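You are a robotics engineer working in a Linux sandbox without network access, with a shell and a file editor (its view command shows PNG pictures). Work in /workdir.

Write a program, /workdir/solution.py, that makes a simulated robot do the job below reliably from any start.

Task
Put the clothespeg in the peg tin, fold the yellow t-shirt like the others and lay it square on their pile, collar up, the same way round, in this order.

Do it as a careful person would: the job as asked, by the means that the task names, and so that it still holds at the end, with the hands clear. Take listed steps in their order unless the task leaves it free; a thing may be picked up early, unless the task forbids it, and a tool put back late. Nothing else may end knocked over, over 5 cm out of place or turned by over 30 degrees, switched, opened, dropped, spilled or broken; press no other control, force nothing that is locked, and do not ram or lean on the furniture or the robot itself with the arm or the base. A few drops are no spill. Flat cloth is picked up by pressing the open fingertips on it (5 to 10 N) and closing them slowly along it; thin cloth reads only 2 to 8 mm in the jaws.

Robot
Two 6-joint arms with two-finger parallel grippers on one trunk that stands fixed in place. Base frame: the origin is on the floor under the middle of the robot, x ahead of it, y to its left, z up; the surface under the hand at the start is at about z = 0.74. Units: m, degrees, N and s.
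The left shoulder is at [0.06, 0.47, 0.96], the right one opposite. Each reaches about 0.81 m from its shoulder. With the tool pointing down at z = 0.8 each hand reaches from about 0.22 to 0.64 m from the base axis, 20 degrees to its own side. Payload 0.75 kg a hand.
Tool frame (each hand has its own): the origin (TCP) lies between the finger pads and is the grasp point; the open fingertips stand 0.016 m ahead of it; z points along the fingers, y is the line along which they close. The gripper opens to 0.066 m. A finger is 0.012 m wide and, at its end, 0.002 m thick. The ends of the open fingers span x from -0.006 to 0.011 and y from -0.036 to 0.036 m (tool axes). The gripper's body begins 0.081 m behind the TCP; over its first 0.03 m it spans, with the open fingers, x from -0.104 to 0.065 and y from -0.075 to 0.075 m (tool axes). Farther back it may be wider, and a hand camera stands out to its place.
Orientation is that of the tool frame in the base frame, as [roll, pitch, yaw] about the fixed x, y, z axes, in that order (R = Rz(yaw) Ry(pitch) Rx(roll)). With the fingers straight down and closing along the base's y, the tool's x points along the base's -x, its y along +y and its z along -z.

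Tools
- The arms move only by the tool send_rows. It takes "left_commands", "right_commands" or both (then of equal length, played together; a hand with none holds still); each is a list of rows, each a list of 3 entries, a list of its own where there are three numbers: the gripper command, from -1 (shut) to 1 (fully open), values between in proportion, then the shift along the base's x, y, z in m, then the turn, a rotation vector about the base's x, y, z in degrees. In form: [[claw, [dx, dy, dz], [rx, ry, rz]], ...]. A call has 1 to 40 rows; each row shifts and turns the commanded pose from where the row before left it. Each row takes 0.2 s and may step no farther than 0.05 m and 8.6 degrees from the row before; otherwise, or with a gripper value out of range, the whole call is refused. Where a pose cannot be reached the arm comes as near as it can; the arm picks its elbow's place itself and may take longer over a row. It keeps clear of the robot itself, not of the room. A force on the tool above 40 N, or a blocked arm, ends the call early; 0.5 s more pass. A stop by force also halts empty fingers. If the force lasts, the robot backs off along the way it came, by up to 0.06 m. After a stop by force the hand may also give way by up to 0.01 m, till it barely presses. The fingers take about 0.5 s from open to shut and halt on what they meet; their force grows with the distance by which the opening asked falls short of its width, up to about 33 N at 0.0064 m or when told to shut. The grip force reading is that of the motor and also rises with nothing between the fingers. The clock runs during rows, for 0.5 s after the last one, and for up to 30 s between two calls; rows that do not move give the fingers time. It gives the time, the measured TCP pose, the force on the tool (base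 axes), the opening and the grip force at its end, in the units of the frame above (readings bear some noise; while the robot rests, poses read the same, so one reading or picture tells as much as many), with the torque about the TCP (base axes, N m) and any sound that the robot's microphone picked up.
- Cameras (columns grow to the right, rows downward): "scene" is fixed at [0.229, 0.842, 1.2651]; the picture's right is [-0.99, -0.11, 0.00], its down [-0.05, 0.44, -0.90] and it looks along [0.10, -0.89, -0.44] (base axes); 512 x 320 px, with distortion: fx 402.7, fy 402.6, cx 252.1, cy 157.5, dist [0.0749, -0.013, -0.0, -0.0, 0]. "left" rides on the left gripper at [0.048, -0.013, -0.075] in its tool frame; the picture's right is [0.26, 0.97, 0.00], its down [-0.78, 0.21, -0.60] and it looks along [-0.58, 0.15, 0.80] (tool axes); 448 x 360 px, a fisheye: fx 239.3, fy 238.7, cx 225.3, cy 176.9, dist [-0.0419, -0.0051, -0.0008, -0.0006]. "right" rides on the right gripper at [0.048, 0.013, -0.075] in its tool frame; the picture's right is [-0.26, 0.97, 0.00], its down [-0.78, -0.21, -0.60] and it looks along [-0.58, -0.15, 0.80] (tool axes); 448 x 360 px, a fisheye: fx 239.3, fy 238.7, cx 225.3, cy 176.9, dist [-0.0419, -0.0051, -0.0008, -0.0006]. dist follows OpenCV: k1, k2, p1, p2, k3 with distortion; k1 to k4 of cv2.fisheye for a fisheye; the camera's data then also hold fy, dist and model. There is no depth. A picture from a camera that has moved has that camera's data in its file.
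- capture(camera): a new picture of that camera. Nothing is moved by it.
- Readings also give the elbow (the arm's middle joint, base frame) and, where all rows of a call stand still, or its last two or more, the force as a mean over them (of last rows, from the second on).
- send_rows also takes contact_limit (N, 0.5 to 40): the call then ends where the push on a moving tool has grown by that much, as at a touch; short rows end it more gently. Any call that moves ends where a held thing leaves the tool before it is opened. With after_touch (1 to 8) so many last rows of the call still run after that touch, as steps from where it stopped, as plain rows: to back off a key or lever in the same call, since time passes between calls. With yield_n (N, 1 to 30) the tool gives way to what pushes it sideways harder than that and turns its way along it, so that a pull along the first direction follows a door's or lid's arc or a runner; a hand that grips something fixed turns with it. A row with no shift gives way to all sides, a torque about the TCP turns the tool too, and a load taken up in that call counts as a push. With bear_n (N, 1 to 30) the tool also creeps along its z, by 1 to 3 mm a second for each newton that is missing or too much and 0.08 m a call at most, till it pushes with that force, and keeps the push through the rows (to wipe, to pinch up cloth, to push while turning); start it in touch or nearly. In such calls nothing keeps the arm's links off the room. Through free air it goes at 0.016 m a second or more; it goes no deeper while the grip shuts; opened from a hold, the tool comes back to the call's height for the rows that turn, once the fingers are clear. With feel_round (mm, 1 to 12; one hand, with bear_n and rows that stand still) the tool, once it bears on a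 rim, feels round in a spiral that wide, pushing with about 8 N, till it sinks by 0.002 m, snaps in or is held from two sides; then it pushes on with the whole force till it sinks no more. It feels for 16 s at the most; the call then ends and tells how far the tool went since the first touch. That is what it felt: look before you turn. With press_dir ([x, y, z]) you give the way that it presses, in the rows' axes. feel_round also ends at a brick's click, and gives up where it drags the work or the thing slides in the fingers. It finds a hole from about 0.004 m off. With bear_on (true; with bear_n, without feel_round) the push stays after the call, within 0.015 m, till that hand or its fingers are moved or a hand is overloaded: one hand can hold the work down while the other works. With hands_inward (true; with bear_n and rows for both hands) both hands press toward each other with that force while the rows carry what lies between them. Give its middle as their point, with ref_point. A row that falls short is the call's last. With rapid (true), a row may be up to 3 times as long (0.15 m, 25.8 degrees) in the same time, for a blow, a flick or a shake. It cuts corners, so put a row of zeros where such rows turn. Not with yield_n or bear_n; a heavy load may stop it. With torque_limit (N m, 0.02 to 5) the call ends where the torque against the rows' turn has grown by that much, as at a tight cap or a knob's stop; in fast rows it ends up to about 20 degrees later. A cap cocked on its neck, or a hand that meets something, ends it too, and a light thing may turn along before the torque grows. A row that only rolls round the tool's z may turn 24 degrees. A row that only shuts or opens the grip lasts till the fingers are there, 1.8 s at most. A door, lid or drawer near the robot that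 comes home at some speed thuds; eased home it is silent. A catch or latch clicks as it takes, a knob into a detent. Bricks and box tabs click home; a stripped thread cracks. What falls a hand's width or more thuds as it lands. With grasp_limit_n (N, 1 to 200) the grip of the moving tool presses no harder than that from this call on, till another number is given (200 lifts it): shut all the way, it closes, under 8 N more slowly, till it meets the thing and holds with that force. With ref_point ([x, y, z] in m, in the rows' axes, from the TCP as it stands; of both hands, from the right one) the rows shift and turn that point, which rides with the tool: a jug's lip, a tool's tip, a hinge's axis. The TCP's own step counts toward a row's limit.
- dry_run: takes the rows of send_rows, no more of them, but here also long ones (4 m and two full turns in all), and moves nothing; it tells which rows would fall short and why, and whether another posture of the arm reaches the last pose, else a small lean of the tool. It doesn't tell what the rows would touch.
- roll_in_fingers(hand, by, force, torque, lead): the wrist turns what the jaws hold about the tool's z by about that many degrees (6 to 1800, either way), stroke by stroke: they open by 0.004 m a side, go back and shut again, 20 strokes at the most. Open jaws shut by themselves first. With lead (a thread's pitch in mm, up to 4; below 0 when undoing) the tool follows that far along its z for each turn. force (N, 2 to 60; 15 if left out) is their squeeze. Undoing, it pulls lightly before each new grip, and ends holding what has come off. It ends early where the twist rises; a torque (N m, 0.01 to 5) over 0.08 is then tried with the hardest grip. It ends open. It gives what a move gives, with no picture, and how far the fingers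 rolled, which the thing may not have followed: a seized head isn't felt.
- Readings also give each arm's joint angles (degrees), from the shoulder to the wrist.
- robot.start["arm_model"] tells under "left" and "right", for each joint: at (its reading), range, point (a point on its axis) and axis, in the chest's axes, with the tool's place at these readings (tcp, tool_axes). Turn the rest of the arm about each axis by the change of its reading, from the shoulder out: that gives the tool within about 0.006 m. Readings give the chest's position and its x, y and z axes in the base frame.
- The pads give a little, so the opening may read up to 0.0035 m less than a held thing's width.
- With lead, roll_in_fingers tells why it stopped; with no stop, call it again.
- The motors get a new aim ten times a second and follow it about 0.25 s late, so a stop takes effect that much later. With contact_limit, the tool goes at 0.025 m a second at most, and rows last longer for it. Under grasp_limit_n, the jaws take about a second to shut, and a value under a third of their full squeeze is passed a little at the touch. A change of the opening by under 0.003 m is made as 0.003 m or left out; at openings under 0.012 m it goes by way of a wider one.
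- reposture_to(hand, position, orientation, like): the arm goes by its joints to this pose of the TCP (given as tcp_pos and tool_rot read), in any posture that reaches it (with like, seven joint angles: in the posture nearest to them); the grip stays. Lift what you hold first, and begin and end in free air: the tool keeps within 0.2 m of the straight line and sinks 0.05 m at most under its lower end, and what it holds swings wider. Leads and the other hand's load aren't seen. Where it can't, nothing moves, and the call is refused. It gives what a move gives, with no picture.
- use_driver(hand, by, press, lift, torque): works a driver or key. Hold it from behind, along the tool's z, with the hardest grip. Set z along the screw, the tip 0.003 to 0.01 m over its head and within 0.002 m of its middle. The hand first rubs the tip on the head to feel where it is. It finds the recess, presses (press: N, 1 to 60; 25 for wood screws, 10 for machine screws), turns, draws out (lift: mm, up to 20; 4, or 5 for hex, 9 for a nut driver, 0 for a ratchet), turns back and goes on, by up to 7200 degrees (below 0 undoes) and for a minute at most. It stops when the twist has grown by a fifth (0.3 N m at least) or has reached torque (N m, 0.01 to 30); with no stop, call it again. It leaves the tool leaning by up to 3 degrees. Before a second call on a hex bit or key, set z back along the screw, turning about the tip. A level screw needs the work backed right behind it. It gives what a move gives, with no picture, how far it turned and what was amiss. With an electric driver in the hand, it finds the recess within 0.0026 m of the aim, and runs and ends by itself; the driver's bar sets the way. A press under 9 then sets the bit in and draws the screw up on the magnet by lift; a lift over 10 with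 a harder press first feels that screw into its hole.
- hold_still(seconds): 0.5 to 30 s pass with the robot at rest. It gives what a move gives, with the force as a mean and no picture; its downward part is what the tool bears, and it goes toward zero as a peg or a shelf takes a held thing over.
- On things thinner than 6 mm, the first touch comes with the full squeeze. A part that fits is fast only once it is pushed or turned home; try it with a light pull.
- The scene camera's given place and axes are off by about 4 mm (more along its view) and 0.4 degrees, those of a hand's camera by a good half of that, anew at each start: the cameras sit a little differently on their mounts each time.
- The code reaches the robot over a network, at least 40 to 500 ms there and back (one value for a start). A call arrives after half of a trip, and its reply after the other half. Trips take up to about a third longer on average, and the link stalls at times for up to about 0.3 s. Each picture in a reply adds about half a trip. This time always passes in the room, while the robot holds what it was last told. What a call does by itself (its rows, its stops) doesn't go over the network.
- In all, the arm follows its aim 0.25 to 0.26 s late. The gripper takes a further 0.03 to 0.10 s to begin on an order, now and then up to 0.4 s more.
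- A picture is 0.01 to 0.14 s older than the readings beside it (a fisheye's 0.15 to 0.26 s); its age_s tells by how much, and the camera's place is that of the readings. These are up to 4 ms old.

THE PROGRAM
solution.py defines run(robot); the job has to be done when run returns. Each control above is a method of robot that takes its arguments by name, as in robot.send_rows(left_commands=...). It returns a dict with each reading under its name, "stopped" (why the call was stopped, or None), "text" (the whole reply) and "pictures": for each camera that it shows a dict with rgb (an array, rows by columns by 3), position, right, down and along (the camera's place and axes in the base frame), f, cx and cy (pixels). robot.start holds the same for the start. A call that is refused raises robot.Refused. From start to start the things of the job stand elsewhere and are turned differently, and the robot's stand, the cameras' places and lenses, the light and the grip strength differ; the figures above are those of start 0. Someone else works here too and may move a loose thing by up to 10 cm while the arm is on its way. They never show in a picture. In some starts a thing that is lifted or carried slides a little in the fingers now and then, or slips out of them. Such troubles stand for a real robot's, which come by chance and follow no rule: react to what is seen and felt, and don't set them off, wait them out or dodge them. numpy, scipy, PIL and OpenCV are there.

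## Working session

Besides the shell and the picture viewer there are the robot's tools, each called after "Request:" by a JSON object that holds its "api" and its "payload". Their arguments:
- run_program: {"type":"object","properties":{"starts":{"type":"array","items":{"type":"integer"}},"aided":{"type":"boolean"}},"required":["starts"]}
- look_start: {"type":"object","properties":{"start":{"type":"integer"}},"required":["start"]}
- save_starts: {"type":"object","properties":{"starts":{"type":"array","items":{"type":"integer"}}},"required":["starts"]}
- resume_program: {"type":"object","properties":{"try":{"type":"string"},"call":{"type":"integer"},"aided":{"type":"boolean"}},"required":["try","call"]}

Start 0 reads:
clock: 0.0
left_tcp_pos: [0.3233, 0.328, 1.0314]
left_tool_rot: [179.4, -0.9, 179.9]
left_contact_force: [-0.3, 0.1, -0.6]
left_torque: [0.0, -0.01, -0.01]
left_gripper_width: 0.0659
left_gripper_force: 0.0
left_joint angles: [28.4, -10.3, 0.0, 106.9, 0.0, 84.5, 28.2]
left_elbow: [0.0648, 0.468, 1.266]
right_tcp_pos: [0.3506, -0.0099, 0.9771]
right_tool_rot: [-178.8, -0.8, -179.5]
right_contact_force: [0.2, -0.5, -0.8]
right_torque: [-0.01, 0.0, 0.01]
right_gripper_width: 0.0659
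right_gripper_force: 0.2
right_joint angles: [57.7, 44.4, 0.0, 37.1, 0.1, 99.9, 57.1]
right_elbow: [0.1951, -0.2569, 1.1331]
chest position: [-0.0001, 0.0001, 0.96]
chest axes: [[1.0, 0.0, 0.0], [0.0, 1.0, 0.0], [0.0, 0.0, 1.0]]
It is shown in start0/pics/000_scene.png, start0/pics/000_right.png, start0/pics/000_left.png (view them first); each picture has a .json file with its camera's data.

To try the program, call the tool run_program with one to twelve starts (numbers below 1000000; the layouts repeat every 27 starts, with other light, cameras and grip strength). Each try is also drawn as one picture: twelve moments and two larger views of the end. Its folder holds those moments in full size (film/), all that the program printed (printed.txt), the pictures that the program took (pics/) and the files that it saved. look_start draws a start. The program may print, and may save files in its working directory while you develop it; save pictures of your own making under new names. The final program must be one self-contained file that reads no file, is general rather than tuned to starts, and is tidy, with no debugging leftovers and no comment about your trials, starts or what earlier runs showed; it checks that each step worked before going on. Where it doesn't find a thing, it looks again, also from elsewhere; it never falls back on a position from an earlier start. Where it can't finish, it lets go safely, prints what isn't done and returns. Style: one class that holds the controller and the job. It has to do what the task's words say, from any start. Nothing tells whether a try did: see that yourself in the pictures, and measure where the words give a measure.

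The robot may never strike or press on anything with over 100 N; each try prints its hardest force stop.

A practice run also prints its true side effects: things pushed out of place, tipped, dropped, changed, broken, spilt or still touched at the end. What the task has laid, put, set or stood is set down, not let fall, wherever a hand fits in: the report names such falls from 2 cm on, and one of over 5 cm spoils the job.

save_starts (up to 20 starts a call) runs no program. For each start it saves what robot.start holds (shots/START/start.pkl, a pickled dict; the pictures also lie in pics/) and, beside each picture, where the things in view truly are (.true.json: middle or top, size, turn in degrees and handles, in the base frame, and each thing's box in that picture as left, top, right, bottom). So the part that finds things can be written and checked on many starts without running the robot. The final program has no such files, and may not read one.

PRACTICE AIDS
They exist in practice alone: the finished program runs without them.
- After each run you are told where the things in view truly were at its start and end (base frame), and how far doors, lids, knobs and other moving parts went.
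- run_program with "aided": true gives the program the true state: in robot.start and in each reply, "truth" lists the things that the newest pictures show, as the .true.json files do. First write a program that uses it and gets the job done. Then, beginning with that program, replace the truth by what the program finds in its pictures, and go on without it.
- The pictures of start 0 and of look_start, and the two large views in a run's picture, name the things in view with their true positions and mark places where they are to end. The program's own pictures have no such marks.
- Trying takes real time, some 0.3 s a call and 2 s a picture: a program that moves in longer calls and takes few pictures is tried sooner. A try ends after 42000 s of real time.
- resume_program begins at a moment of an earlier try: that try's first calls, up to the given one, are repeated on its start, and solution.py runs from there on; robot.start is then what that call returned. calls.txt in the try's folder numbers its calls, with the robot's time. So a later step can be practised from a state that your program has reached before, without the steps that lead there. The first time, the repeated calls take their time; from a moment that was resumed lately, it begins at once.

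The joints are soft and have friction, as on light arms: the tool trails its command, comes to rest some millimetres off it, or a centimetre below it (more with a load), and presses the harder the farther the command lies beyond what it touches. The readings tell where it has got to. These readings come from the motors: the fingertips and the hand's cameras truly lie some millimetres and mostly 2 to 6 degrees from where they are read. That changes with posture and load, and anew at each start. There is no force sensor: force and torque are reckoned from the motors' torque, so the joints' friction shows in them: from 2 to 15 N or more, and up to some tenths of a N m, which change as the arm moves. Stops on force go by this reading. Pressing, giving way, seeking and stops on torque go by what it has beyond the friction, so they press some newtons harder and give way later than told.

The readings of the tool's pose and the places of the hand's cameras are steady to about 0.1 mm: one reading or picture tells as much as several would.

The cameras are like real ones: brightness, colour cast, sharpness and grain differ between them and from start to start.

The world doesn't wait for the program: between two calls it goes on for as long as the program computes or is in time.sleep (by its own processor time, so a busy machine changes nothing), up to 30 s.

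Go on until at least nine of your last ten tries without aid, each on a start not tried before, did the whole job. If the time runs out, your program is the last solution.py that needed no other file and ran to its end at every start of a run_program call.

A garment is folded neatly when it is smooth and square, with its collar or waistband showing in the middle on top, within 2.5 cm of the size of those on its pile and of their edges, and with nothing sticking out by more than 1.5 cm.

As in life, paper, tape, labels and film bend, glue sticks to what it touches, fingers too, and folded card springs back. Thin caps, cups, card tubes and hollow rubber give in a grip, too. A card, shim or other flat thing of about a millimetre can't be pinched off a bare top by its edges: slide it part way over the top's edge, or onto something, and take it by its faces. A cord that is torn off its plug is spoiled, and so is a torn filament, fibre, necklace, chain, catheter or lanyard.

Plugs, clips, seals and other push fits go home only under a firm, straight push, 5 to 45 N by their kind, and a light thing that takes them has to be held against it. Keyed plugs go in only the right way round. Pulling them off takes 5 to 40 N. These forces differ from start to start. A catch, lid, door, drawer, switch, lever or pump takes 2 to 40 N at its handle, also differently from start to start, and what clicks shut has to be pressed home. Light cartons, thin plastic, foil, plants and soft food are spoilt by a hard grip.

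```bash
cd /workdir; ls -laR . | head -50; cat start0/pics/*.json; nproc; free -g; python3 -c "import cv2, numpy, scipy; print(cv2.__version__, numpy.__version__, scipy.__version__)"
```

```text
.:
total 16
drwxr-xr-x  4 agent agent 4096 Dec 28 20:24 .
drwxr-xr-x 22 root  root  4096 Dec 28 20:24 ..
drwxr-xr-x  2 agent agent 4096 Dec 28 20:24 pics
drwxr-xr-x  3 agent agent 4096 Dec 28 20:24 start0

./pics:
total 8
drwxr-xr-x 2 agent agent 4096 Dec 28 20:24 .
drwxr-xr-x 4 agent agent 4096 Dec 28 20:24 ..

./start0:
total 12
drwxr-xr-x 3 agent agent 4096 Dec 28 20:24 .
drwxr-xr-x 4 agent agent 4096 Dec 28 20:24 ..
drwxr-xr-x 2 agent agent 4096 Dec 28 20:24 pics

./start0/pics:
total 676
drwxr-xr-x 2 agent agent   4096 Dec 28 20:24 .
drwxr-xr-x 3 agent agent   4096 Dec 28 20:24 ..
-rw-r--r-- 1 agent agent    274 Jan  1  1970 000_left.json
-rw-r--r-- 1 agent agent 250916 Jan  1  1970 000_left.png
-rw-r--r-- 1 agent agent    277 Jan  1  1970 000_right.json
-rw-r--r-- 1 agent agent 212399 Jan  1  1970 000_right.png
-rw-r--r-- 1 agent agent    270 Jan  1  1970 000_scene.json
-rw-r--r-- 1 agent agent 201408 Jan  1  1970 000_scene.png
{"position": [0.2763, 0.3148, 1.1073], "right": [-0.2546, 0.967, 0.0137], "down": [0.7855, 0.1985, 0.5862], "along": [0.5642, 0.1601, -0.81], "f": 239.3, "cx": 225.3, "cy": 176.9, "fy": 238.7, "dist": [-0.0419, -0.0051, -0.0008, -0.0006], "model": "fisheye", "age_s": 0.201}{"position": [0.304, 0.004, 1.0536], "right": [0.2463, 0.9689, -0.0234], "down": [0.7863, -0.1856, 0.5893], "along": [0.5666, -0.1635, -0.8076], "f": 239.3, "cx": 225.3, "cy": 176.9, "fy": 238.7, "dist": [-0.0419, -0.0051, -0.0008, -0.0006], "model": "fisheye", "age_s": 0.201}{"position": [0.229, 0.842, 1.2651], "right": [-0.9944, -0.1058, 0.0], "down": [-0.0464, 0.4363, -0.8986],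 "along": [0.0951, -0.8936, -0.4387], "f": 402.7, "cx": 252.1, "cy": 157.5, "fy": 402.6, "dist": [0.0749, -0.013, -0.0, -0.0, 0], "model": "radial", "age_s": 0.121}2
               total        used        free      shared  buff/cache   available
Mem:               3           0           3           0           0           3
Swap:              0           0           0
4.12.0 2.3.5 1.16.1
```

View /workdir/start0/pics/000_scene.png

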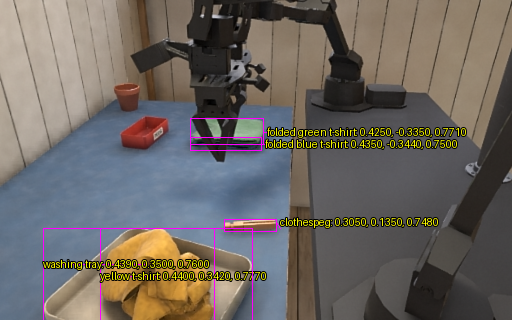

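View /workdir/start0/pics/000_right.png

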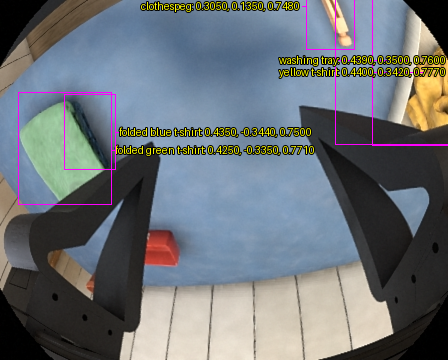

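View /workdir/start0/pics/000_left.png

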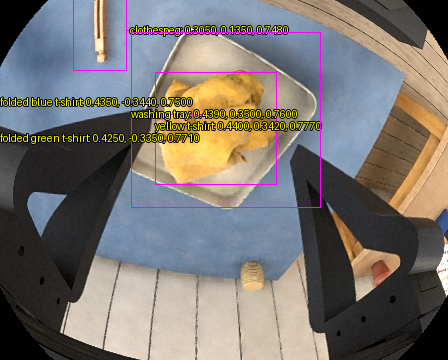

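Request:
{"api": "save_starts", "payload": {"starts": [0,1,2,3,4,5,6,7,8,9,10,11,12,13]}}

```text
shots/0: start.pkl, pics/000_scene.true.json, pics/000_right.true.json, pics/000_left.true.json
shots/1: start.pkl, pics/000_scene.true.json, pics/000_right.true.json, pics/000_left.true.json
shots/2: start.pkl, pics/000_scene.true.json, pics/000_right.true.json, pics/000_left.true.json
shots/3: start.pkl, pics/000_scene.true.json, pics/000_right.true.json, pics/000_left.true.json
shots/4: start.pkl, pics/000_scene.true.json, pics/000_right.true.json, pics/000_left.true.json
shots/5: start.pkl, pics/000_scene.true.json, pics/000_right.true.json, pics/000_left.true.json
shots/6: start.pkl, pics/000_scene.true.json, pics/000_right.true.json, pics/000_left.true.json
shots/7: start.pkl, pics/000_scene.true.json, pics/000_right.true.json, pics/000_left.true.json
shots/8: start.pkl, pics/000_scene.true.json, pics/000_right.true.json, pics/000_left.true.json
shots/9: start.pkl, pics/000_scene.true.json, pics/000_right.true.json, pics/000_left.true.json
shots/10: start.pkl, pics/000_scene.true.json, pics/000_right.true.json, pics/000_left.true.json
shots/11: start.pkl, pics/000_scene.true.json, pics/000_right.true.json, pics/000_left.true.json
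shots/12: start.pkl, pics/000_scene.true.json, pics/000_right.true.json, pics/000_left.true.json
shots/13: start.pkl, pics/000_scene.true.json, pics/000_right.true.json, pics/000_left.true.json
```

Request:
{"api": "look_start", "payload": {"start": 1}}

```text
clock: 0.0
left_tcp_pos: [0.4166, 0.3182, 1.0152]
left_tool_rot: [179.6, -1.0, 179.9]
left_contact_force: [-0.5, -0.6, -0.5]
left_torque: [-0.02, 0.0, 0.02]
left_gripper_width: 0.0659
left_gripper_force: 0.0
left_joint angles: [23.0, 6.6, 0.0, 90.4, 0.0, 84.2, 22.9]
left_elbow: [0.1461, 0.433, 1.251]
right_tcp_pos: [0.3424, -0.0819, 1.0082]
right_tool_rot: [-178.9, -0.8, -179.6]
right_contact_force: [0.2, 0.5, 0.1]
right_torque: [0.03, 0.0, -0.01]
right_gripper_width: 0.0659
right_gripper_force: 0.2
right_joint angles: [53.9, 26.0, 0.0, 63.2, 0.1, 92.3, 53.5]
right_elbow: [0.169, -0.32, 1.204]
chest position: [0.0, -0.0001, 0.9599]
chest axes: [[1.0, 0.0, 0.0], [0.0, 1.0, 0.0], [0.0, 0.0, 1.0]]
pictures: runs/002_start1/pics/000_scene.png, runs/002_start1/pics/000_right.png, runs/002_start1/pics/000_left.png
```

Request:
{"api": "save_starts", "payload": {"starts": [14,15,16,17,18,19,20,21,22,23,24,25,26]}}

```text
shots/14: start.pkl, pics/000_scene.true.json, pics/000_right.true.json, pics/000_left.true.json
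shots/15: start.pkl, pics/000_scene.true.json, pics/000_right.true.json, pics/000_left.true.json
shots/16: start.pkl, pics/000_scene.true.json, pics/000_right.true.json, pics/000_left.true.json
shots/17: start.pkl, pics/000_scene.true.json, pics/000_right.true.json, pics/000_left.true.json
shots/18: start.pkl, pics/000_scene.true.json, pics/000_right.true.json, pics/000_left.true.json
shots/19: start.pkl, pics/000_scene.true.json, pics/000_right.true.json, pics/000_left.true.json
shots/20: start.pkl, pics/000_scene.true.json, pics/000_right.true.json, pics/000_left.true.json
shots/21: start.pkl, pics/000_scene.true.json, pics/000_right.true.json, pics/000_left.true.json
shots/22: start.pkl, pics/000_scene.true.json, pics/000_right.true.json, pics/000_left.true.json
shots/23: start.pkl, pics/000_scene.true.json, pics/000_right.true.json, pics/000_left.true.json
shots/24: start.pkl, pics/000_scene.true.json, pics/000_right.true.json, pics/000_left.true.json
shots/25: start.pkl, pics/000_scene.true.json, pics/000_right.true.json, pics/000_left.true.json
shots/26: start.pkl, pics/000_scene.true.json, pics/000_right.true.json, pics/000_left.true.json
```

```bash
cd /workdir; ls -R shots/0 runs; cat shots/0/pics/000_scene.true.json; echo; cat shots/0/pics/000_left.true.json; echo; python3 -c "
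import pickle
d=pickle.load(open('shots/0/start.pkl','rb'))
for k,v in d.items():
    if k=='pictures':
        for c,p in v.items(): print(c,{a:(b if a!='rgb' else b.shape) for a,b in p.items()})
    else: print(k,':',v)
"
```

```text
runs:
002_start1

runs/002_start1:
pics

runs/002_start1/pics:
000_left.json
000_left.png
000_right.json
000_right.png
000_scene.json
000_scene.png

shots/0:
pics
start.pkl

shots/0/pics:
000_left.json
000_left.png
000_left.true.json
000_right.json
000_right.png
000_right.true.json
000_scene.json
000_scene.png
000_scene.true.json
{"time_s": 0.0, "things": [{"name": "clothespeg", "centre": [0.305, 0.135, 0.748], "size": [0.111, 0.016, 0.016], "yaw": 12.0, "tilt": 0, "foot_top_z": [0.74, 0.756], "box": [224, 219, 276, 231]}, {"name": "yellow t-shirt", "centre": [0.44, 0.342, 0.777], "corners": [[0.433, 0.452, 0.748], [0.34, 0.378, 0.746], [0.379, 0.266, 0.747], [0.537, 0.31, 0.784]], "top_z": 0.85, "own_corners": [[0.42, 0.326, 0.745], [0.442, 0.374, 0.746], [0.43, 0.432, 0.745], [0.476, 0.283, 0.745]], "lies_open": 0.18, "neck": [0.444, 0.368, 0.813], "box": [100, 228, 214, 323]}, {"name": "washing tray", "centre": [0.439, 0.35, 0.76], "size": [0.23, 0.27, 0.04], "yaw": -106.0, "tilt": 0, "foot_top_z": [0.74, 0.78], "box": [43, 228, 252, 324]}, {"name": "folded green t-shirt", "centre": [0.425, -0.335, 0.771], "size": [0.189, 0.229, 0.021], "yaw": -91.0, "tilt": 0, "foot_top_z": [0.761, 0.782], "box": [190, 118, 263, 144]}, {"name": "folded blue t-shirt", "centre": [0.435, -0.344, 0.75], "size": [0.189, 0.229, 0.021], "yaw": -93.0, "tilt": 0, "foot_top_z": [0.738, 0.762], "box": [190, 137, 261, 150]}]}
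{"time_s": 0.0, "things": [{"name": "clothespeg", "centre": [0.305, 0.135, 0.748], "size": [0.111, 0.016, 0.016], "yaw": 12.0, "tilt": 0, "foot_top_z": [0.74, 0.756], "box": [73, -9, 126, 70]}, {"name": "yellow t-shirt", "centre": [0.44, 0.342, 0.777], "corners": [[0.433, 0.452, 0.748], [0.34, 0.378, 0.746], [0.379, 0.266, 0.747], [0.537, 0.31, 0.784]], "top_z": 0.85, "own_corners": [[0.42, 0.326, 0.745], [0.442, 0.374, 0.746], [0.43, 0.432, 0.745], [0.476, 0.283, 0.745]], "lies_open": 0.18, "neck": [0.444, 0.368, 0.813], "box": [155, 72, 276, 184]}, {"name": "washing tray", "centre": [0.439, 0.35, 0.76], "size": [0.23, 0.27, 0.04], "yaw": -106.0, "tilt": 0, "foot_top_z": [0.74, 0.78], "box": [131, 32, 320, 207]}, {"name": "folded green t-shirt", "centre": [0.425, -0.335, 0.771], "size": [0.189, 0.229, 0.021], "yaw": -91.0, "tilt": 0, "foot_top_z": [0.761, 0.782], "box": [-26, 107, -16, 136]}, {"name": "folded blue t-shirt", "centre": [0.435, -0.344, 0.75], "size": [0.189, 0.229, 0.021], "yaw": -93.0, "tilt": 0, "foot_top_z": [0.738, 0.762], "box": [-26, 92, -9, 136]}]}
stopped : None
text : clock: 0.0
left_tcp_pos: [0.3233, 0.328, 1.0314]
left_tool_rot: [179.4, -0.9, 179.9]
left_contact_force: [-0.3, 0.1, -0.6]
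left_torque: [0.0, -0.01, -0.01]
left_gripper_width: 0.0659
left_gripper_force: 0.0
left_joint angles: [28.4, -10.3, 0.0, 106.9, 0.0, 84.5, 28.2]
left_elbow: [0.0648, 0.468, 1.266]
right_tcp_pos: [0.3506, -0.0099, 0.9771]
right_tool_rot: [-178.8, -0.8, -179.5]
right_contact_force: [0.2, -0.5, -0.8]
right_torque: [-0.01, 0.0, 0.01]
right_gripper_width: 0.0659
right_gripper_force: 0.2
right_joint angles: [57.7, 44.4, 0.0, 37.1, 0.1, 99.9, 57.1]
right_elbow: [0.1951, -0.2569, 1.1331]
chest position: [-0.0001, 0.0001, 0.96]
chest axes: [[1.0, 0.0, 0.0], [0.0, 1.0, 0.0], [0.0, 0.0, 1.0]]
clock : 0.0
left_tcp_pos : [0.3233, 0.328, 1.0314]
left_tool_rot : [179.4, -0.9, 179.9]
left_contact_force : [-0.3, 0.1, -0.6]
left_torque : [0.0, -0.01, -0.01]
left_gripper_width : 0.0659
left_gripper_force : 0.0
left_joint angles : [28.4, -10.3, 0.0, 106.9, 0.0, 84.5, 28.2]
left_elbow : [0.0648, 0.468, 1.266]
right_tcp_pos : [0.3506, -0.0099, 0.9771]
right_tool_rot : [-178.8, -0.8, -179.5]
right_contact_force : [0.2, -0.5, -0.8]
right_torque : [-0.01, 0.0, 0.01]
right_gripper_width : 0.0659
right_gripper_force : 0.2
right_joint angles : [57.7, 44.4, 0.0, 37.1, 0.1, 99.9, 57.1]
right_elbow : [0.1951, -0.2569, 1.1331]
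chest position : [-0.0001, 0.0001, 0.96]
chest axes : [[1.0, 0.0, 0.0], [0.0, 1.0, 0.0], [0.0, 0.0, 1.0]]
scene {'position': array([0.229 , 0.842 , 1.2651]), 'right': array([-0.9944, -0.1058,  0.    ]), 'down': array([-0.0464,  0.4363, -0.8986]), 'along': array([ 0.0951, -0.8936, -0.4387]), 'f': 402.7, 'cx': 252.1, 'cy': 157.5, 'fy': 402.6, 'dist': array([ 0.0749, -0.013 , -0.    , -0.    ,  0.    ]), 'model': 'radial', 'age_s': 0.121, 'rgb': (320, 512, 3)}
right {'position': array([0.304 , 0.004 , 1.0536]), 'right': array([ 0.2463,  0.9689, -0.0234]), 'down': array([ 0.7863, -0.1856,  0.5893]), 'along': array([ 0.5666, -0.1635, -0.8076]), 'f': 239.3, 'cx': 225.3, 'cy': 176.9, 'fy': 238.7, 'dist': array([-0.0419, -0.0051, -0.0008, -0.0006]), 'model': 'fisheye', 'age_s': 0.201, 'rgb': (360, 448, 3)}
left {'position': array([0.2763, 0.3148, 1.1073]), 'right': array([-0.2546,  0.967 ,  0.0137]), 'down': array([0.7855, 0.1985, 0.5862]), 'along': array([ 0.5642,  0.1601, -0.81  ]), 'f': 239.3, 'cx': 225.3, 'cy': 176.9, 'fy': 238.7, 'dist': array([-0.0419, -0.0051, -0.0008, -0.0006]), 'model': 'fisheye', 'age_s': 0.201, 'rgb': (360, 448, 3)}
arm_model : {'left': {'at': [28.39, -10.27, 0.0, 106.88, -0.03, 84.5, 28.24], 'range': [[-175.0, 175.0], [-104.0, 70.0], [0.0, 0.0], [2.0, 178.0], [-175.0, 175.0], [-105.0, 126.0], [-175.0, 175.0]], 'point': [[0.06, 0.47, -0.048], [0.06, 0.47, 0.0], [0.06, 0.47, 0.0], [0.0645, 0.4676, 0.3058], [0.2393, 0.3731, 0.2828], [0.3267, 0.3259, 0.2713], [0.3249, 0.3269, 0.1666]], 'axis': [[0.0, 0.0, -1.0], [0.4755, 0.8797, 0.0], [0.0, 0.0, 0.0], [0.4755, 0.8797, 0.0], [-0.8739, 0.4723, 0.1151], [0.4755, 0.8797, 0.0005], [0.0168, -0.0096, 0.9998]], 'slides': [False, False, False, False, False, False, False], 'tcp': [0.3234, 0.3278, 0.0716], 'tool_axes':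 [[-0.9999, 0.0017, 0.0161], [0.0019, 1.0, 0.0096], [-0.016, 0.0096, -0.9998]]}, 'right': {'at': [57.69, 44.42, 0.0, 37.11, 0.1, 99.93, 57.14], 'range': [[-175.0, 175.0], [-104.0, 70.0], [0.0, 0.0], [2.0, 178.0], [-175.0, 175.0], [-105.0, 126.0], [-175.0, 175.0]], 'point': [[0.06, -0.47, -0.0481], [0.06, -0.47, 0.0], [0.06, -0.47, 0.0], [0.195, -0.2566, 0.1726], [0.3007, -0.0894, 0.202], [0.3535, -0.0058, 0.2168], [0.352, -0.008, 0.1121]], 'axis': [[0.0, 0.0, 1.0], [-0.8452, 0.5345, 0.0], [0.0, 0.0, 0.0], [-0.8452, 0.5345, 0.0], [0.5286, 0.836, 0.1473], [-0.8453, 0.5342, 0.0018], [-0.0152, -0.0206, -0.9997]], 'slides': [False, False, False, False, False, False, False], 'tcp': [0.3506, -0.0099, 0.0171], 'tool_axes': [[-0.9999, -0.009, 0.0146], [-0.0093, 0.9997, -0.0205], [-0.0144, -0.0206, -0.9997]]}}
```

View /workdir/runs/002_start1/pics/000_scene.png

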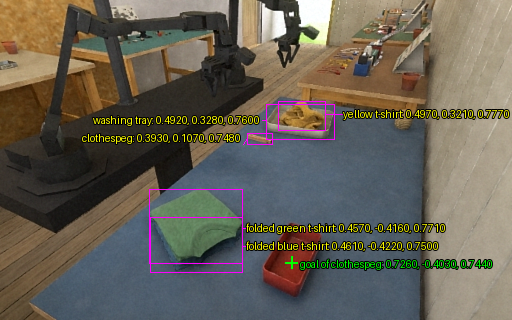

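```bash
cd /workdir; mkdir -p dev/out; cat > dev/montage.py <<'E'
import cv2, numpy as np, sys
def montage(ims, cols, path=None, labels=None):
    h=max(i.shape[0] for i in ims); w=max(i.shape[1] for i in ims)
    rows=(len(ims)+cols-1)//cols
    M=np.zeros((rows*h,cols*w,3),np.uint8)
    for k,i in enumerate(ims):
        i=i.copy()
        if i.ndim==2: i=cv2.cvtColor(i,cv2.COLOR_GRAY2BGR)
        if labels is not None:
            cv2.putText(i,str(labels[k]),(4,16),cv2.FONT_HERSHEY_SIMPLEX,0.5,(0,0,0),3); cv2.putText(i,str(labels[k]),(4,16),cv2.FONT_HERSHEY_SIMPLEX,0.5,(255,255,255),1)
        M[k//cols*h:k//cols*h+i.shape[0],k%cols*w:k%cols*w+i.shape[1]]=i
    if path: cv2.imwrite(path,M)
    return M
E
python3 -c "
import sys; sys.path.insert(0,'dev')
from montage import *
import json
for j,r in enumerate([range(0,12),range(12,27)]):
    montage([cv2.imread(f'shots/{s}/pics/000_scene.png') for s in r],4,f'dev/out/scenes{j}.png',list(r))
for s in range(27):
    T={}
    for c in ['scene','left','right']:
        for t in json.load(open(f'shots/{s}/pics/000_{c}.true.json'))['things']: T[t['name']]=t
    cam=json.load(open(f'shots/{s}/pics/000_scene.json'))
    print(s,'cam',cam['position'],cam['f'])
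    for n,t in T.items():
        print('    ',n,t['centre'],t.get('size'),t.get('yaw'),t.get('top_z',''),t.get('lies_open',''))
" > dev/out/truth.txt; head -60 dev/out/truth.txt
```

```text
0 cam [0.229, 0.842, 1.2651] 402.7
     clothespeg [0.305, 0.135, 0.748] [0.111, 0.016, 0.016] 12.0  
     yellow t-shirt [0.44, 0.342, 0.777] None None 0.85 0.18
     washing tray [0.439, 0.35, 0.76] [0.23, 0.27, 0.04] -106.0  
     folded green t-shirt [0.425, -0.335, 0.771] [0.189, 0.229, 0.021] -91.0  
     folded blue t-shirt [0.435, -0.344, 0.75] [0.189, 0.229, 0.021] -93.0  
1 cam [0.8463, -0.8542, 1.3205] 291.2
     clothespeg [0.393, 0.107, 0.748] [0.111, 0.016, 0.016] -1.0  Traceback (most recent call last):
  File "<string>", line 14, in <module>
    print('    ',n,t['centre'],t.get('size'),t.get('yaw'),t.get('top_z',''),t.get('lies_open',''))
                   ~^^^^^^^^^^
KeyError: 'centre'
```

View /workdir/dev/out/scenes0.png

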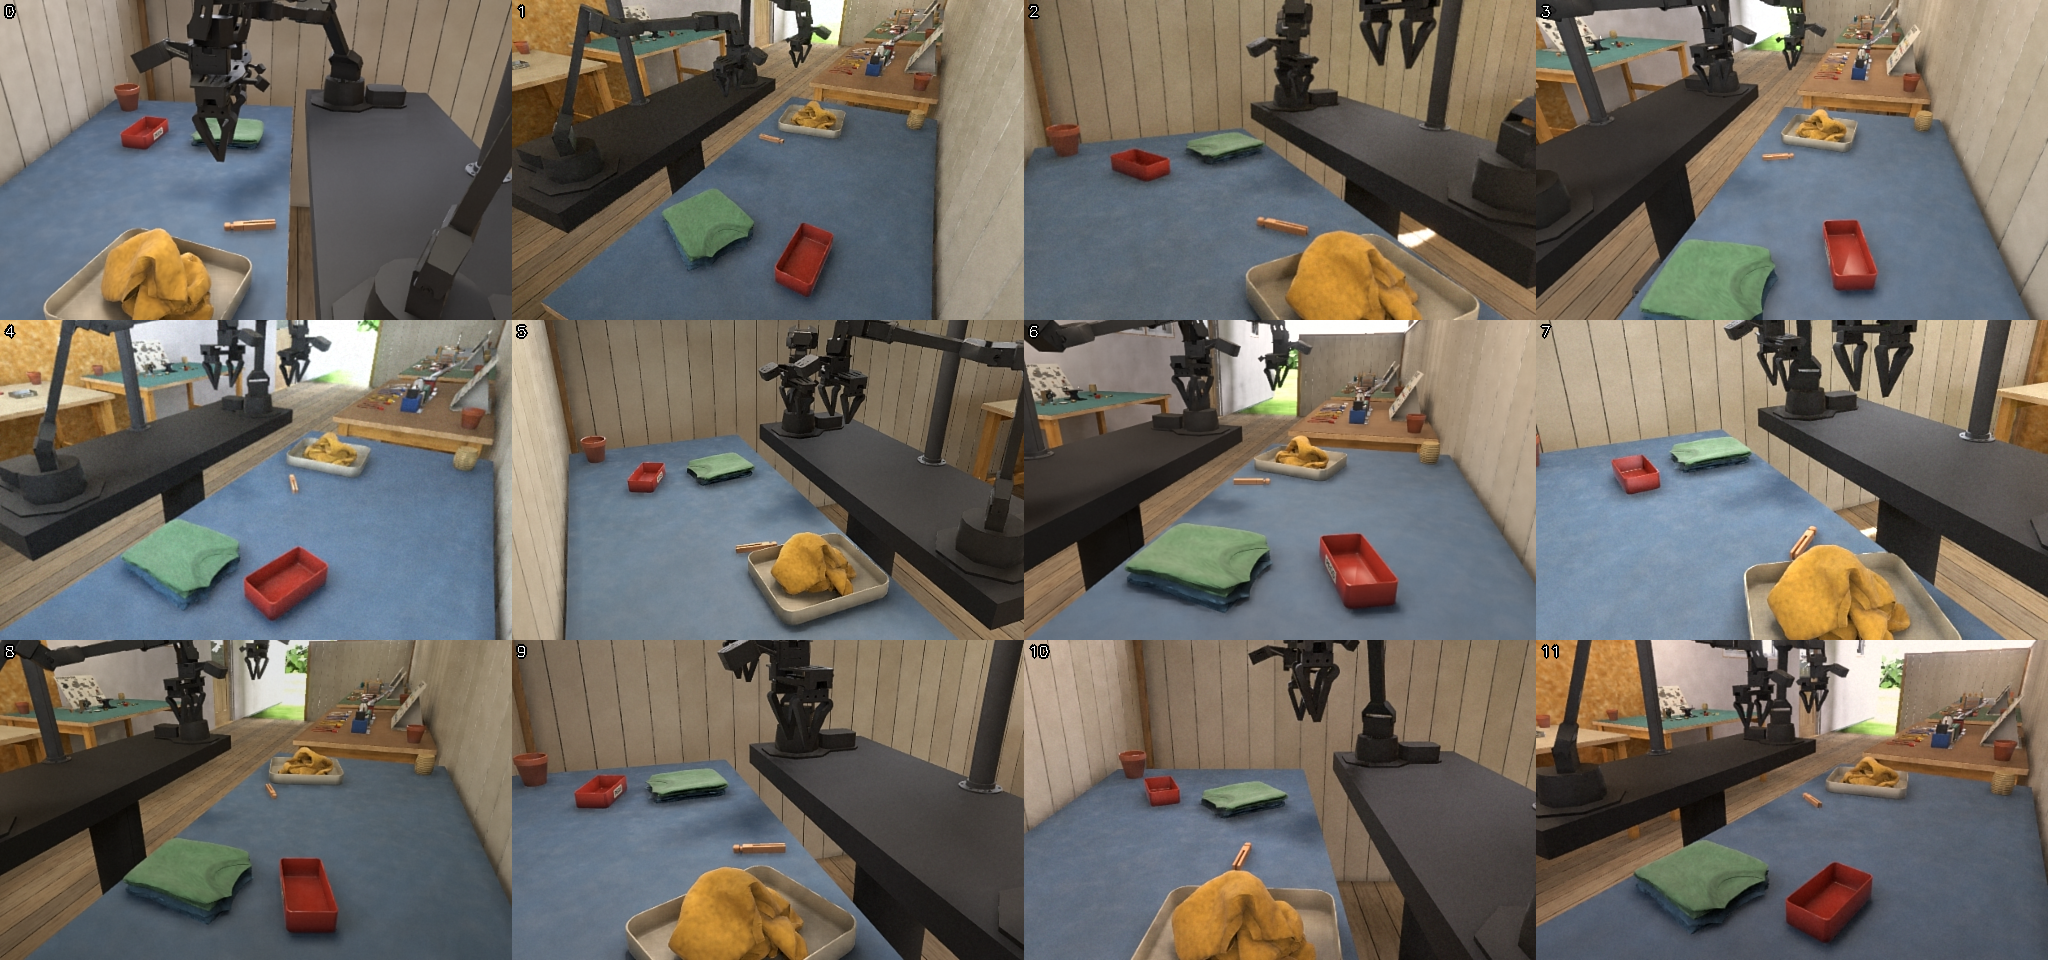

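View /workdir/dev/out/scenes1.png

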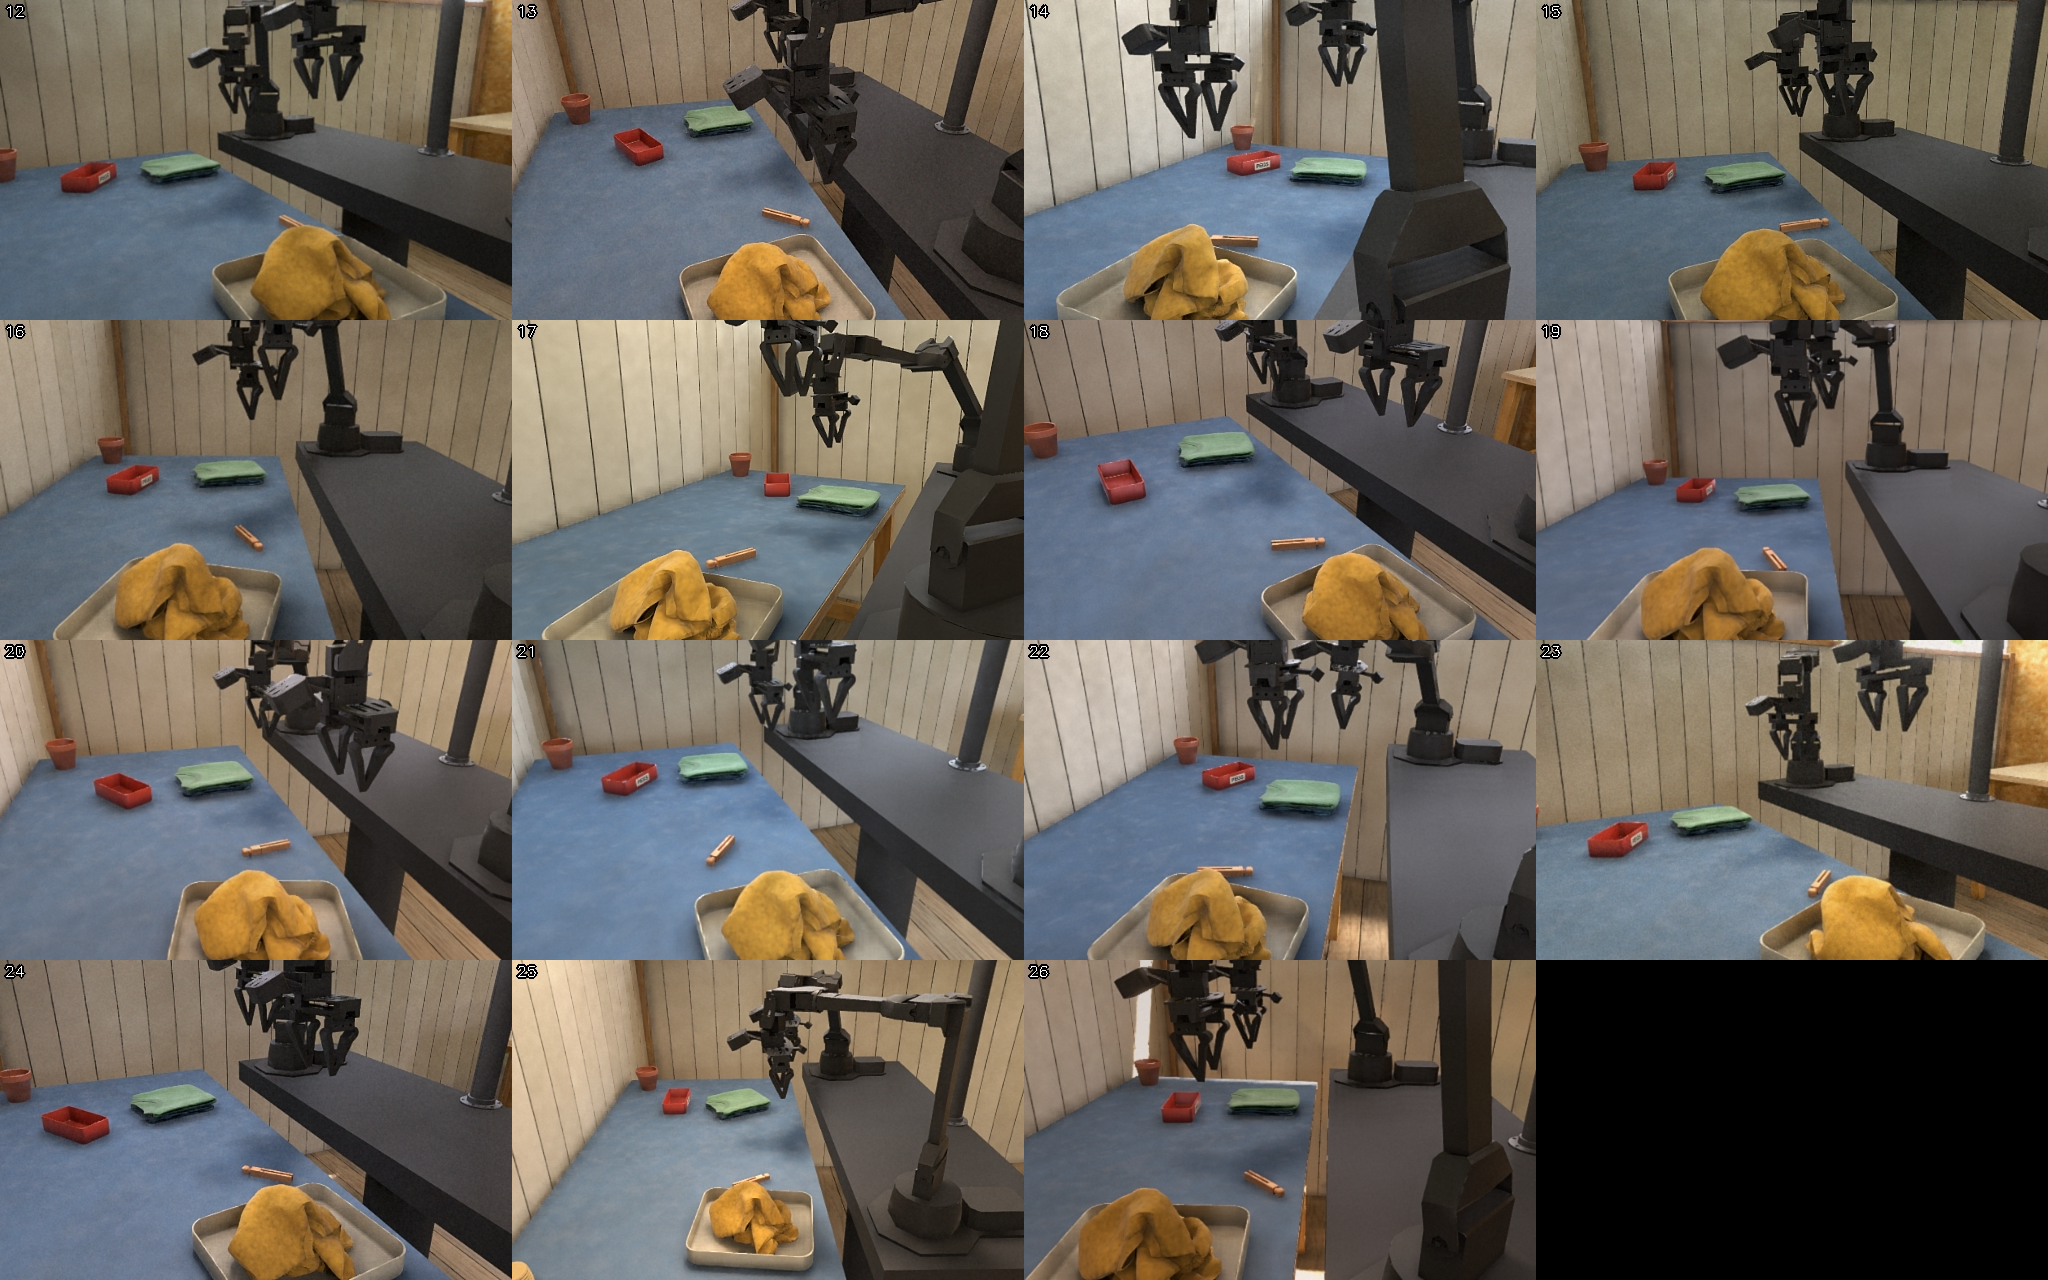

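```bash
cd /workdir; cat shots/1/pics/000_scene.true.json; echo; python3 -c "
import json, numpy as np
for s in range(27):
    T={}
    for c in ['scene','left','right']:
        for t in json.load(open(f'shots/{s}/pics/000_{c}.true.json'))['things']: T[t['name']]=t
    cam=json.load(open(f'shots/{s}/pics/000_scene.json'))
    def g(n):
        t=T.get(n)
        if not t: return '-'
        return '%s/%s'%(t.get('centre',t.get('place',t)),t.get('yaw',''))
    tr=T['washing tray']; y=T['yellow t-shirt']
    a=np.radians(tr['yaw']); R=np.array([[np.cos(a),np.sin(a)],[-np.sin(a),np.cos(a)]])
    oc=(np.array(y['own_corners'])[:,:2]-np.array(y['centre'])[:2])
    print(s,'peg',g('clothespeg'),'tray',g('washing tray'),'G',g('folded green t-shirt'),'B',g('folded blue t-shirt'), 'tin', [v for k,v in T.get('goal of clothespeg',{}).items() if k not in('name','box')])
    print('      Y',y['centre'],np.round(oc*1000).astype(int).tolist(), np.round((np.array(y['neck'])-y['centre'])*1000), 'cam',np.round(cam['position'],2), set(T)-{'clothespeg','washing tray','folded green t-shirt','folded blue t-shirt','yellow t-shirt','goal of clothespeg'})
"
```

```text
{"time_s": 0.0, "things": [{"name": "clothespeg", "centre": [0.393, 0.107, 0.748], "size": [0.111, 0.016, 0.016], "yaw": -1.0, "tilt": 0, "foot_top_z": [0.74, 0.756], "box": [247, 133, 272, 144]}, {"name": "wash tin", "top": [0.726, -0.403, 0.744], "size": [0.154, 0.079], "yaw": -92.0}, {"name": "yellow t-shirt", "centre": [0.497, 0.321, 0.777], "corners": [[0.445, 0.419, 0.748], [0.39, 0.313, 0.746], [0.472, 0.227, 0.747], [0.598, 0.331, 0.784]], "top_z": 0.849, "own_corners": [[0.485, 0.299, 0.745], [0.486, 0.351, 0.746], [0.45, 0.399, 0.745], [0.554, 0.282, 0.745]], "lies_open": 0.18, "neck": [0.49, 0.346, 0.813], "box": [278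, 101, 325, 130]}, {"name": "washing tray", "centre": [0.492, 0.328, 0.76], "size": [0.23, 0.27, 0.04], "yaw": -82.0, "tilt": 0, "foot_top_z": [0.74, 0.78], "box": [266, 104, 334, 139]}, {"name": "folded green t-shirt", "centre": [0.457, -0.416, 0.771], "size": [0.189, 0.229, 0.021], "yaw": -116.0, "tilt": 0, "foot_top_z": [0.761, 0.782], "box": [149, 189, 242, 263]}, {"name": "folded blue t-shirt", "centre": [0.461, -0.422, 0.75], "size": [0.189, 0.229, 0.021], "yaw": -118.0, "tilt": 0, "foot_top_z": [0.738, 0.762], "box": [150, 217, 242, 272]}]}
0 peg [0.305, 0.135, 0.748]/12.0 tray [0.439, 0.35, 0.76]/-106.0 G [0.425, -0.335, 0.771]/-91.0 B [0.435, -0.344, 0.75]/-93.0 tin []
      Y [0.44, 0.342, 0.777] [[-20, -16], [2, 32], [-10, 90], [36, -59]] [ 4. 26. 36.] cam [0.23 0.84 1.27] set()
1 peg [0.393, 0.107, 0.748]/-1.0 tray [0.492, 0.328, 0.76]/-82.0 G [0.457, -0.416, 0.771]/-116.0 B [0.461, -0.422, 0.75]/-118.0 tin []
      Y [0.497, 0.321, 0.777] [[-12, -22], [-11, 30], [-47, 78], [57, -39]] [-7. 25. 36.] cam [ 0.85 -0.85  1.32] {'wash tin'}
2 peg [0.415, 0.252, 0.748]/-47.0 tray [0.413, 0.515, 0.76]/-85.0 G [0.38, -0.284, 0.771]/-75.0 B [0.393, -0.283, 0.75]/-77.0 tin []
      Y [0.418, 0.508, 0.777] [[-14, -22], [-11, 30], [-44, 80], [54, -42]] [-7. 25. 36.] cam [0.72 0.93 1.15] {'wash tin'}
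3 peg [0.438, 0.059, 0.748]/22.0 tray [0.551, 0.279, 0.76]/-93.0 G - B - tin []
      Y [0.555, 0.271, 0.777] [[-17, -20], [-6, 31], [-31, 85], [48, -49]] [-3. 26. 36.] cam [ 0.71 -0.85  1.28] {'wash tin'}
4 peg [0.457, 0.054, 0.748]/123.0 tray [0.477, 0.311, 0.76]/-85.0 G - B - tin []
      Y [0.482, 0.303, 0.777] [[-14, -21], [-11, 31], [-43, 81], [54, -41]] [-6. 26. 36.] cam [ 0.86 -0.82  1.24] {'wash tin'}
5 peg [0.481, 0.144, 0.748]/171.0 tray [0.399, 0.315, 0.76]/-89.0 G [0.427, -0.371, 0.771]/-83.0 B - tin []
      Y [0.404, 0.307, 0.777] [[-15, -20], [-9, 32], [-38, 83], [52, -45]] [-5. 26. 36.] cam [0.83 1.04 1.39] {'wash tin'}
6 peg [0.36, 0.199, 0.748]/16.0 tray [0.467, 0.412, 0.76]/-103.0 G [0.428, -0.255, 0.771]/-93.0 B [0.438, -0.266, 0.75]/-96.0 tin []
      Y [0.47, 0.403, 0.777] [[-20, -16], [0, 33], [-16, 90], [39, -56]] [ 2. 27. 36.] cam [ 0.71 -0.77  1.12] {'wash tin'}
7 peg [0.403, 0.127, 0.748]/-141.0 tray [0.463, 0.339, 0.76]/-108.0 G [0.414, -0.426, 0.771]/-91.0 B [0.425, -0.436, 0.75]/-94.0 tin []
      Y [0.464, 0.33, 0.777] [[-20, -15], [3, 32], [-8, 91], [35, -59]] [ 5. 26. 36.] cam [0.76 0.75 1.19] {'wash tin'}
8 peg [0.511, 0.195, 0.748]/-59.0 tray [0.573, 0.426, 0.76]/-74.0 G [0.512, -0.324, 0.771]/-91.0 B [0.523, -0.333, 0.75]/-94.0 tin []
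      Y [0.579, 0.42, 0.777] [[-9, -24], [-16, 28], [-57, 70], [62, -31]] [-11.  24.  36.] cam [ 0.84 -0.82  1.17] {'wash tin'}
9 peg [0.319, -0.022, 0.748]/-15.0 tray [0.428, 0.248, 0.76]/-67.0 G - B - tin []
      Y [0.435, 0.243, 0.777] [[-7, -25], [-19, 26], [-65, 64], [64, -23]] [-14.  23.  36.] cam [0.56 0.76 1.17] set()
10 peg [0.457, 0.04, 0.748]/-100.0 tray [0.435, 0.334, 0.76]/-94.0 G [0.478, -0.308, 0.771]/-58.0 B [0.49, -0.312, 0.75]/-61.0 tin []
      Y [0.439, 0.326, 0.777] [[-17, -19], [-5, 32], [-30, 86], [47, -50]] [-2. 26. 36.] cam [0.4  0.84 1.15] {'wash tin'}
11 peg [0.442, 0.042, 0.748]/144.0 tray [0.542, 0.292, 0.76]/-79.0 G - B - tin []
      Y [0.547, 0.285, 0.777] [[-11, -23], [-13, 30], [-51, 76], [59, -35]] [-8. 25. 36.] cam [ 0.92 -0.91  1.13] {'wash tin'}
12 peg [0.294, 0.069, 0.748]/95.0 tray [0.414, 0.302, 0.76]/-91.0 G [0.372, -0.459, 0.771]/-87.0 B [0.385, -0.465, 0.75]/-89.0 tin []
      Y [0.418, 0.294, 0.777] [[-15, -20], [-7, 31], [-34, 84], [50, -47]] [-3. 26. 36.] cam [0.75 0.72 1.09] {'wash tin'}
13 peg [0.33, 0.165, 0.748]/141.0 tray [0.429, 0.394, 0.76]/-82.0 G - B - tin []
      Y [0.435, 0.387, 0.777] [[-13, -23], [-12, 30], [-48, 77], [57, -39]] [-8. 25. 36.] cam [0.58 0.86 1.28] {'wash tin'}
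14 peg [0.448, 0.078, 0.748]/20.0 tray [0.399, 0.281, 0.76]/-93.0 G - B - tin []
      Y [0.403, 0.274, 0.777] [[-16, -20], [-5, 31], [-31, 85], [48, -49]] [-2. 26. 36.] cam [0.05 0.72 1.1 ] {'wash tin'}
15 peg [0.357, 0.058, 0.748]/-176.0 tray [0.479, 0.326, 0.76]/-77.0 G [0.434, -0.314, 0.771]/-79.0 B [0.447, -0.314, 0.75]/-81.0 tin []
      Y [0.484, 0.319, 0.777] [[-10, -23], [-14, 29], [-53, 74], [60, -34]] [-9. 25. 36.] cam [0.59 0.83 1.09] {'wash tin'}
16 peg [0.345, 0.0, 0.748]/116.0 tray [0.445, 0.28, 0.76]/-104.0 G [0.408, -0.451, 0.771]/-77.0 B - tin []
      Y [0.447, 0.271, 0.777] [[-20, -16], [0, 32], [-14, 90], [38, -57]] [ 2. 27. 36.] cam [0.35 0.8  1.12] set()
17 peg [0.49, 0.195, 0.748]/61.0 tray [0.436, 0.436, 0.76]/-84.0 G [0.411, -0.273, 0.771]/-91.0 B [0.421, -0.284, 0.75]/-94.0 tin []
      Y [0.441, 0.429, 0.777] [[-13, -22], [-10, 30], [-44, 79], [56, -41]] [-6. 25. 36.] cam [0.08 0.84 1.09] set()
18 peg [0.396, 0.183, 0.748]/160.0 tray [0.402, 0.406, 0.76]/-84.0 G [0.391, -0.338, 0.771]/-104.0 B [0.399, -0.35, 0.75]/-107.0 tin []
      Y [0.407, 0.399, 0.777] [[-13, -22], [-11, 30], [-45, 79], [55, -40]] [-7. 25. 36.] cam [0.76 0.81 1.27] set()
19 peg [0.391, 0.093, 0.748]/-67.0 tray [0.461, 0.321, 0.76]/-91.0 G [0.432, -0.345, 0.771]/-74.0 B - tin []
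      Y [0.465, 0.314, 0.777] [[-16, -21], [-7, 31], [-34, 84], [50, -47]] [-3. 26. 36.] cam [0.33 0.83 1.08] set()
20 peg [0.395, 0.168, 0.748]/6.0 tray [0.481, 0.431, 0.76]/-104.0 G [0.439, -0.242, 0.771]/-85.0 B [0.453, -0.246, 0.75]/-88.0 tin []
      Y [0.483, 0.423, 0.777] [[-20, -16], [0, 32], [-14, 90], [38, -57]] [ 3. 26. 36.] cam [0.63 0.89 1.21] {'wash tin'}
21 peg [0.498, 0.077, 0.748]/50.0 tray [0.449, 0.366, 0.76]/-89.0 G [0.424, -0.405, 0.771]/-94.0 B [0.434, -0.417, 0.75]/-96.0 tin []
      Y [0.453, 0.358, 0.777] [[-15, -20], [-8, 31], [-37, 83], [52, -45]] [-4. 26. 36.] cam [0.64 0.81 1.21] {'wash tin'}
22 peg [0.49, 0.171, 0.748]/-165.0 tray [0.446, 0.367, 0.76]/-97.0 G [0.412, -0.233, 0.771]/-88.0 B [0.424, -0.239, 0.75]/-90.0 tin []
      Y [0.449, 0.358, 0.777] [[-18, -18], [-4, 32], [-26, 88], [45, -52]] [-1. 27. 36.] cam [0.22 0.84 1.2 ] set()
23 peg [0.397, 0.086, 0.748]/37.0 tray [0.466, 0.317, 0.76]/-72.0 G [0.423, -0.44, 0.771]/-94.0 B [0.433, -0.453, 0.75]/-97.0 tin []
      Y [0.472, 0.311, 0.777] [[-8, -24], [-16, 28], [-60, 68], [63, -28]] [-11.  24.  36.] cam [0.86 0.73 1.09] set()
24 peg [0.345, -0.035, 0.748]/-44.0 tray [0.412, 0.201, 0.76]/-84.0 G - B - tin []
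      Y [0.416, 0.194, 0.777] [[-13, -22], [-10, 30], [-44, 80], [56, -41]] [-6. 26. 36.] cam [0.7  0.68 1.21] {'wash tin'}
25 peg [0.408, 0.181, 0.748]/-153.0 tray [0.405, 0.38, 0.76]/-97.0 G [0.457, -0.338, 0.771]/-63.0 B - tin []
      Y [0.408, 0.372, 0.777] [[-18, -18], [-4, 32], [-25, 88], [45, -52]] [-1. 26. 36.] cam [0.4  1.17 1.4 ] set()
26 peg [0.301, 0.051, 0.748]/139.0 tray [0.428, 0.31, 0.76]/-86.0 G - B - tin []
      Y [0.432, 0.302, 0.777] [[-13, -21], [-9, 31], [-41, 82], [54, -42]] [-5. 26. 36.] cam [0.18 0.8  1.16] set()
```

```bash
cd /workdir; cat > solution.py <<'E'
import numpy as np, time, os, sys, pickle
from scipy.spatial.transform import Rotation as Rot
DOWN = np.diag([-1.0, 1.0, -1.0])
def ori(yaw=0, lean=0, azim=0):
    a=np.radians(azim)
    return Rot.from_rotvec(np.radians(lean)*np.array([np.sin(a),-np.cos(a),0])).as_matrix()@Rot.from_euler('z',yaw,degrees=True).as_matrix()@DOWN
class C:
    def __init__(s, robot):
        s.r=robot; s.last=robot.start
        s.p={h:np.array(s.last[h+'_tcp_pos']) for h in('left','right')}
        s.R={h:Rot.from_euler('xyz',s.last[h+'_tool_rot'],degrees=True).as_matrix() for h in('left','right')}
        s.g={'left':1,'right':1}
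    def move(s, step=0.04, **kw):
        goals={h:kw.pop(h) for h in('left','right') if h in kw}
        n=1; d={}
        for h,(p,R,g) in goals.items():
            dp=np.array(p)-s.p[h]; dr=Rot.from_matrix(R@s.R[h].T).as_rotvec(degrees=True)
            d[h]=(dp,dr); n=max(n,int(np.ceil(np.linalg.norm(dp)/step)),int(np.ceil(np.linalg.norm(dr)/8)))
        a={h+'_commands':[[goals[h][2],(d[h][0]/n).tolist(),(d[h][1]/n).tolist()]]*n for h in goals}
        t=time.time()
        s.last=s.r.send_rows(**a,**kw)
        for h,(p,R,g) in goals.items():
            s.p[h]=np.array(p,float); s.R[h]=R
            print(h,np.round(p,3),'->',s.last[h+'_tcp_pos'],s.last[h+'_tool_rot'],s.last[h+'_contact_force'],s.last[h+'_gripper_width'],s.last['stopped'],'clock',s.last['clock'],'real %.1f'%(time.time()-t),list(s.last.get('pictures',{})))
        return s.last
    def cap(s,c):
        t=time.time(); r=s.r.capture(camera=c); print('cap',c,'real %.1f'%(time.time()-t), r.get('clock')); return r
def run(robot):
    print(os.getcwd(), sys.version, [x for x in dir(robot) if not x.startswith('_')])
    c=C(robot)
    r=c.move(right=([0.36,-0.335,0.98],ori(0,-25),1), left=([0.36,0.34,0.98],ori(0,-25),1))
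    print(r['text']); print(r.keys())
    r=c.cap('right'); print(r['text'], r.keys()); print(r.get('truth'))
    c.cap('left')
    c.move(right=([0.40,-0.335,0.88],ori(0,-25),1), left=([0.40,0.34,0.92],ori(0,-25),1))
    c.cap('right'); c.cap('left')
    c.move(left=([0.45,0.36,0.92],ori(0,0),1))
    c.cap('left')
    c.move(left=([0.45,0.36,0.82],ori(0,0),1))
    c.cap('left')
    c.move(left=([0.45,0.36,0.82],ori(0,0),-1))
    c.move(left=([0.45,0.36,1.25],ori(0,0),-1), right=([0.35,-0.2,1.0],ori(90,30,90),1))
    r=c.cap('scene'); print(r.get('truth'))
    c.cap('right')
    c.move(left=([0.42,0.05,1.25],ori(0,0),-1), right=([0.35,-0.35,1.0],ori(90,45,90),1))
    r=c.cap('scene'); print(r.get('truth'))
    c.cap('right')
E
```

```text
(no output)
```

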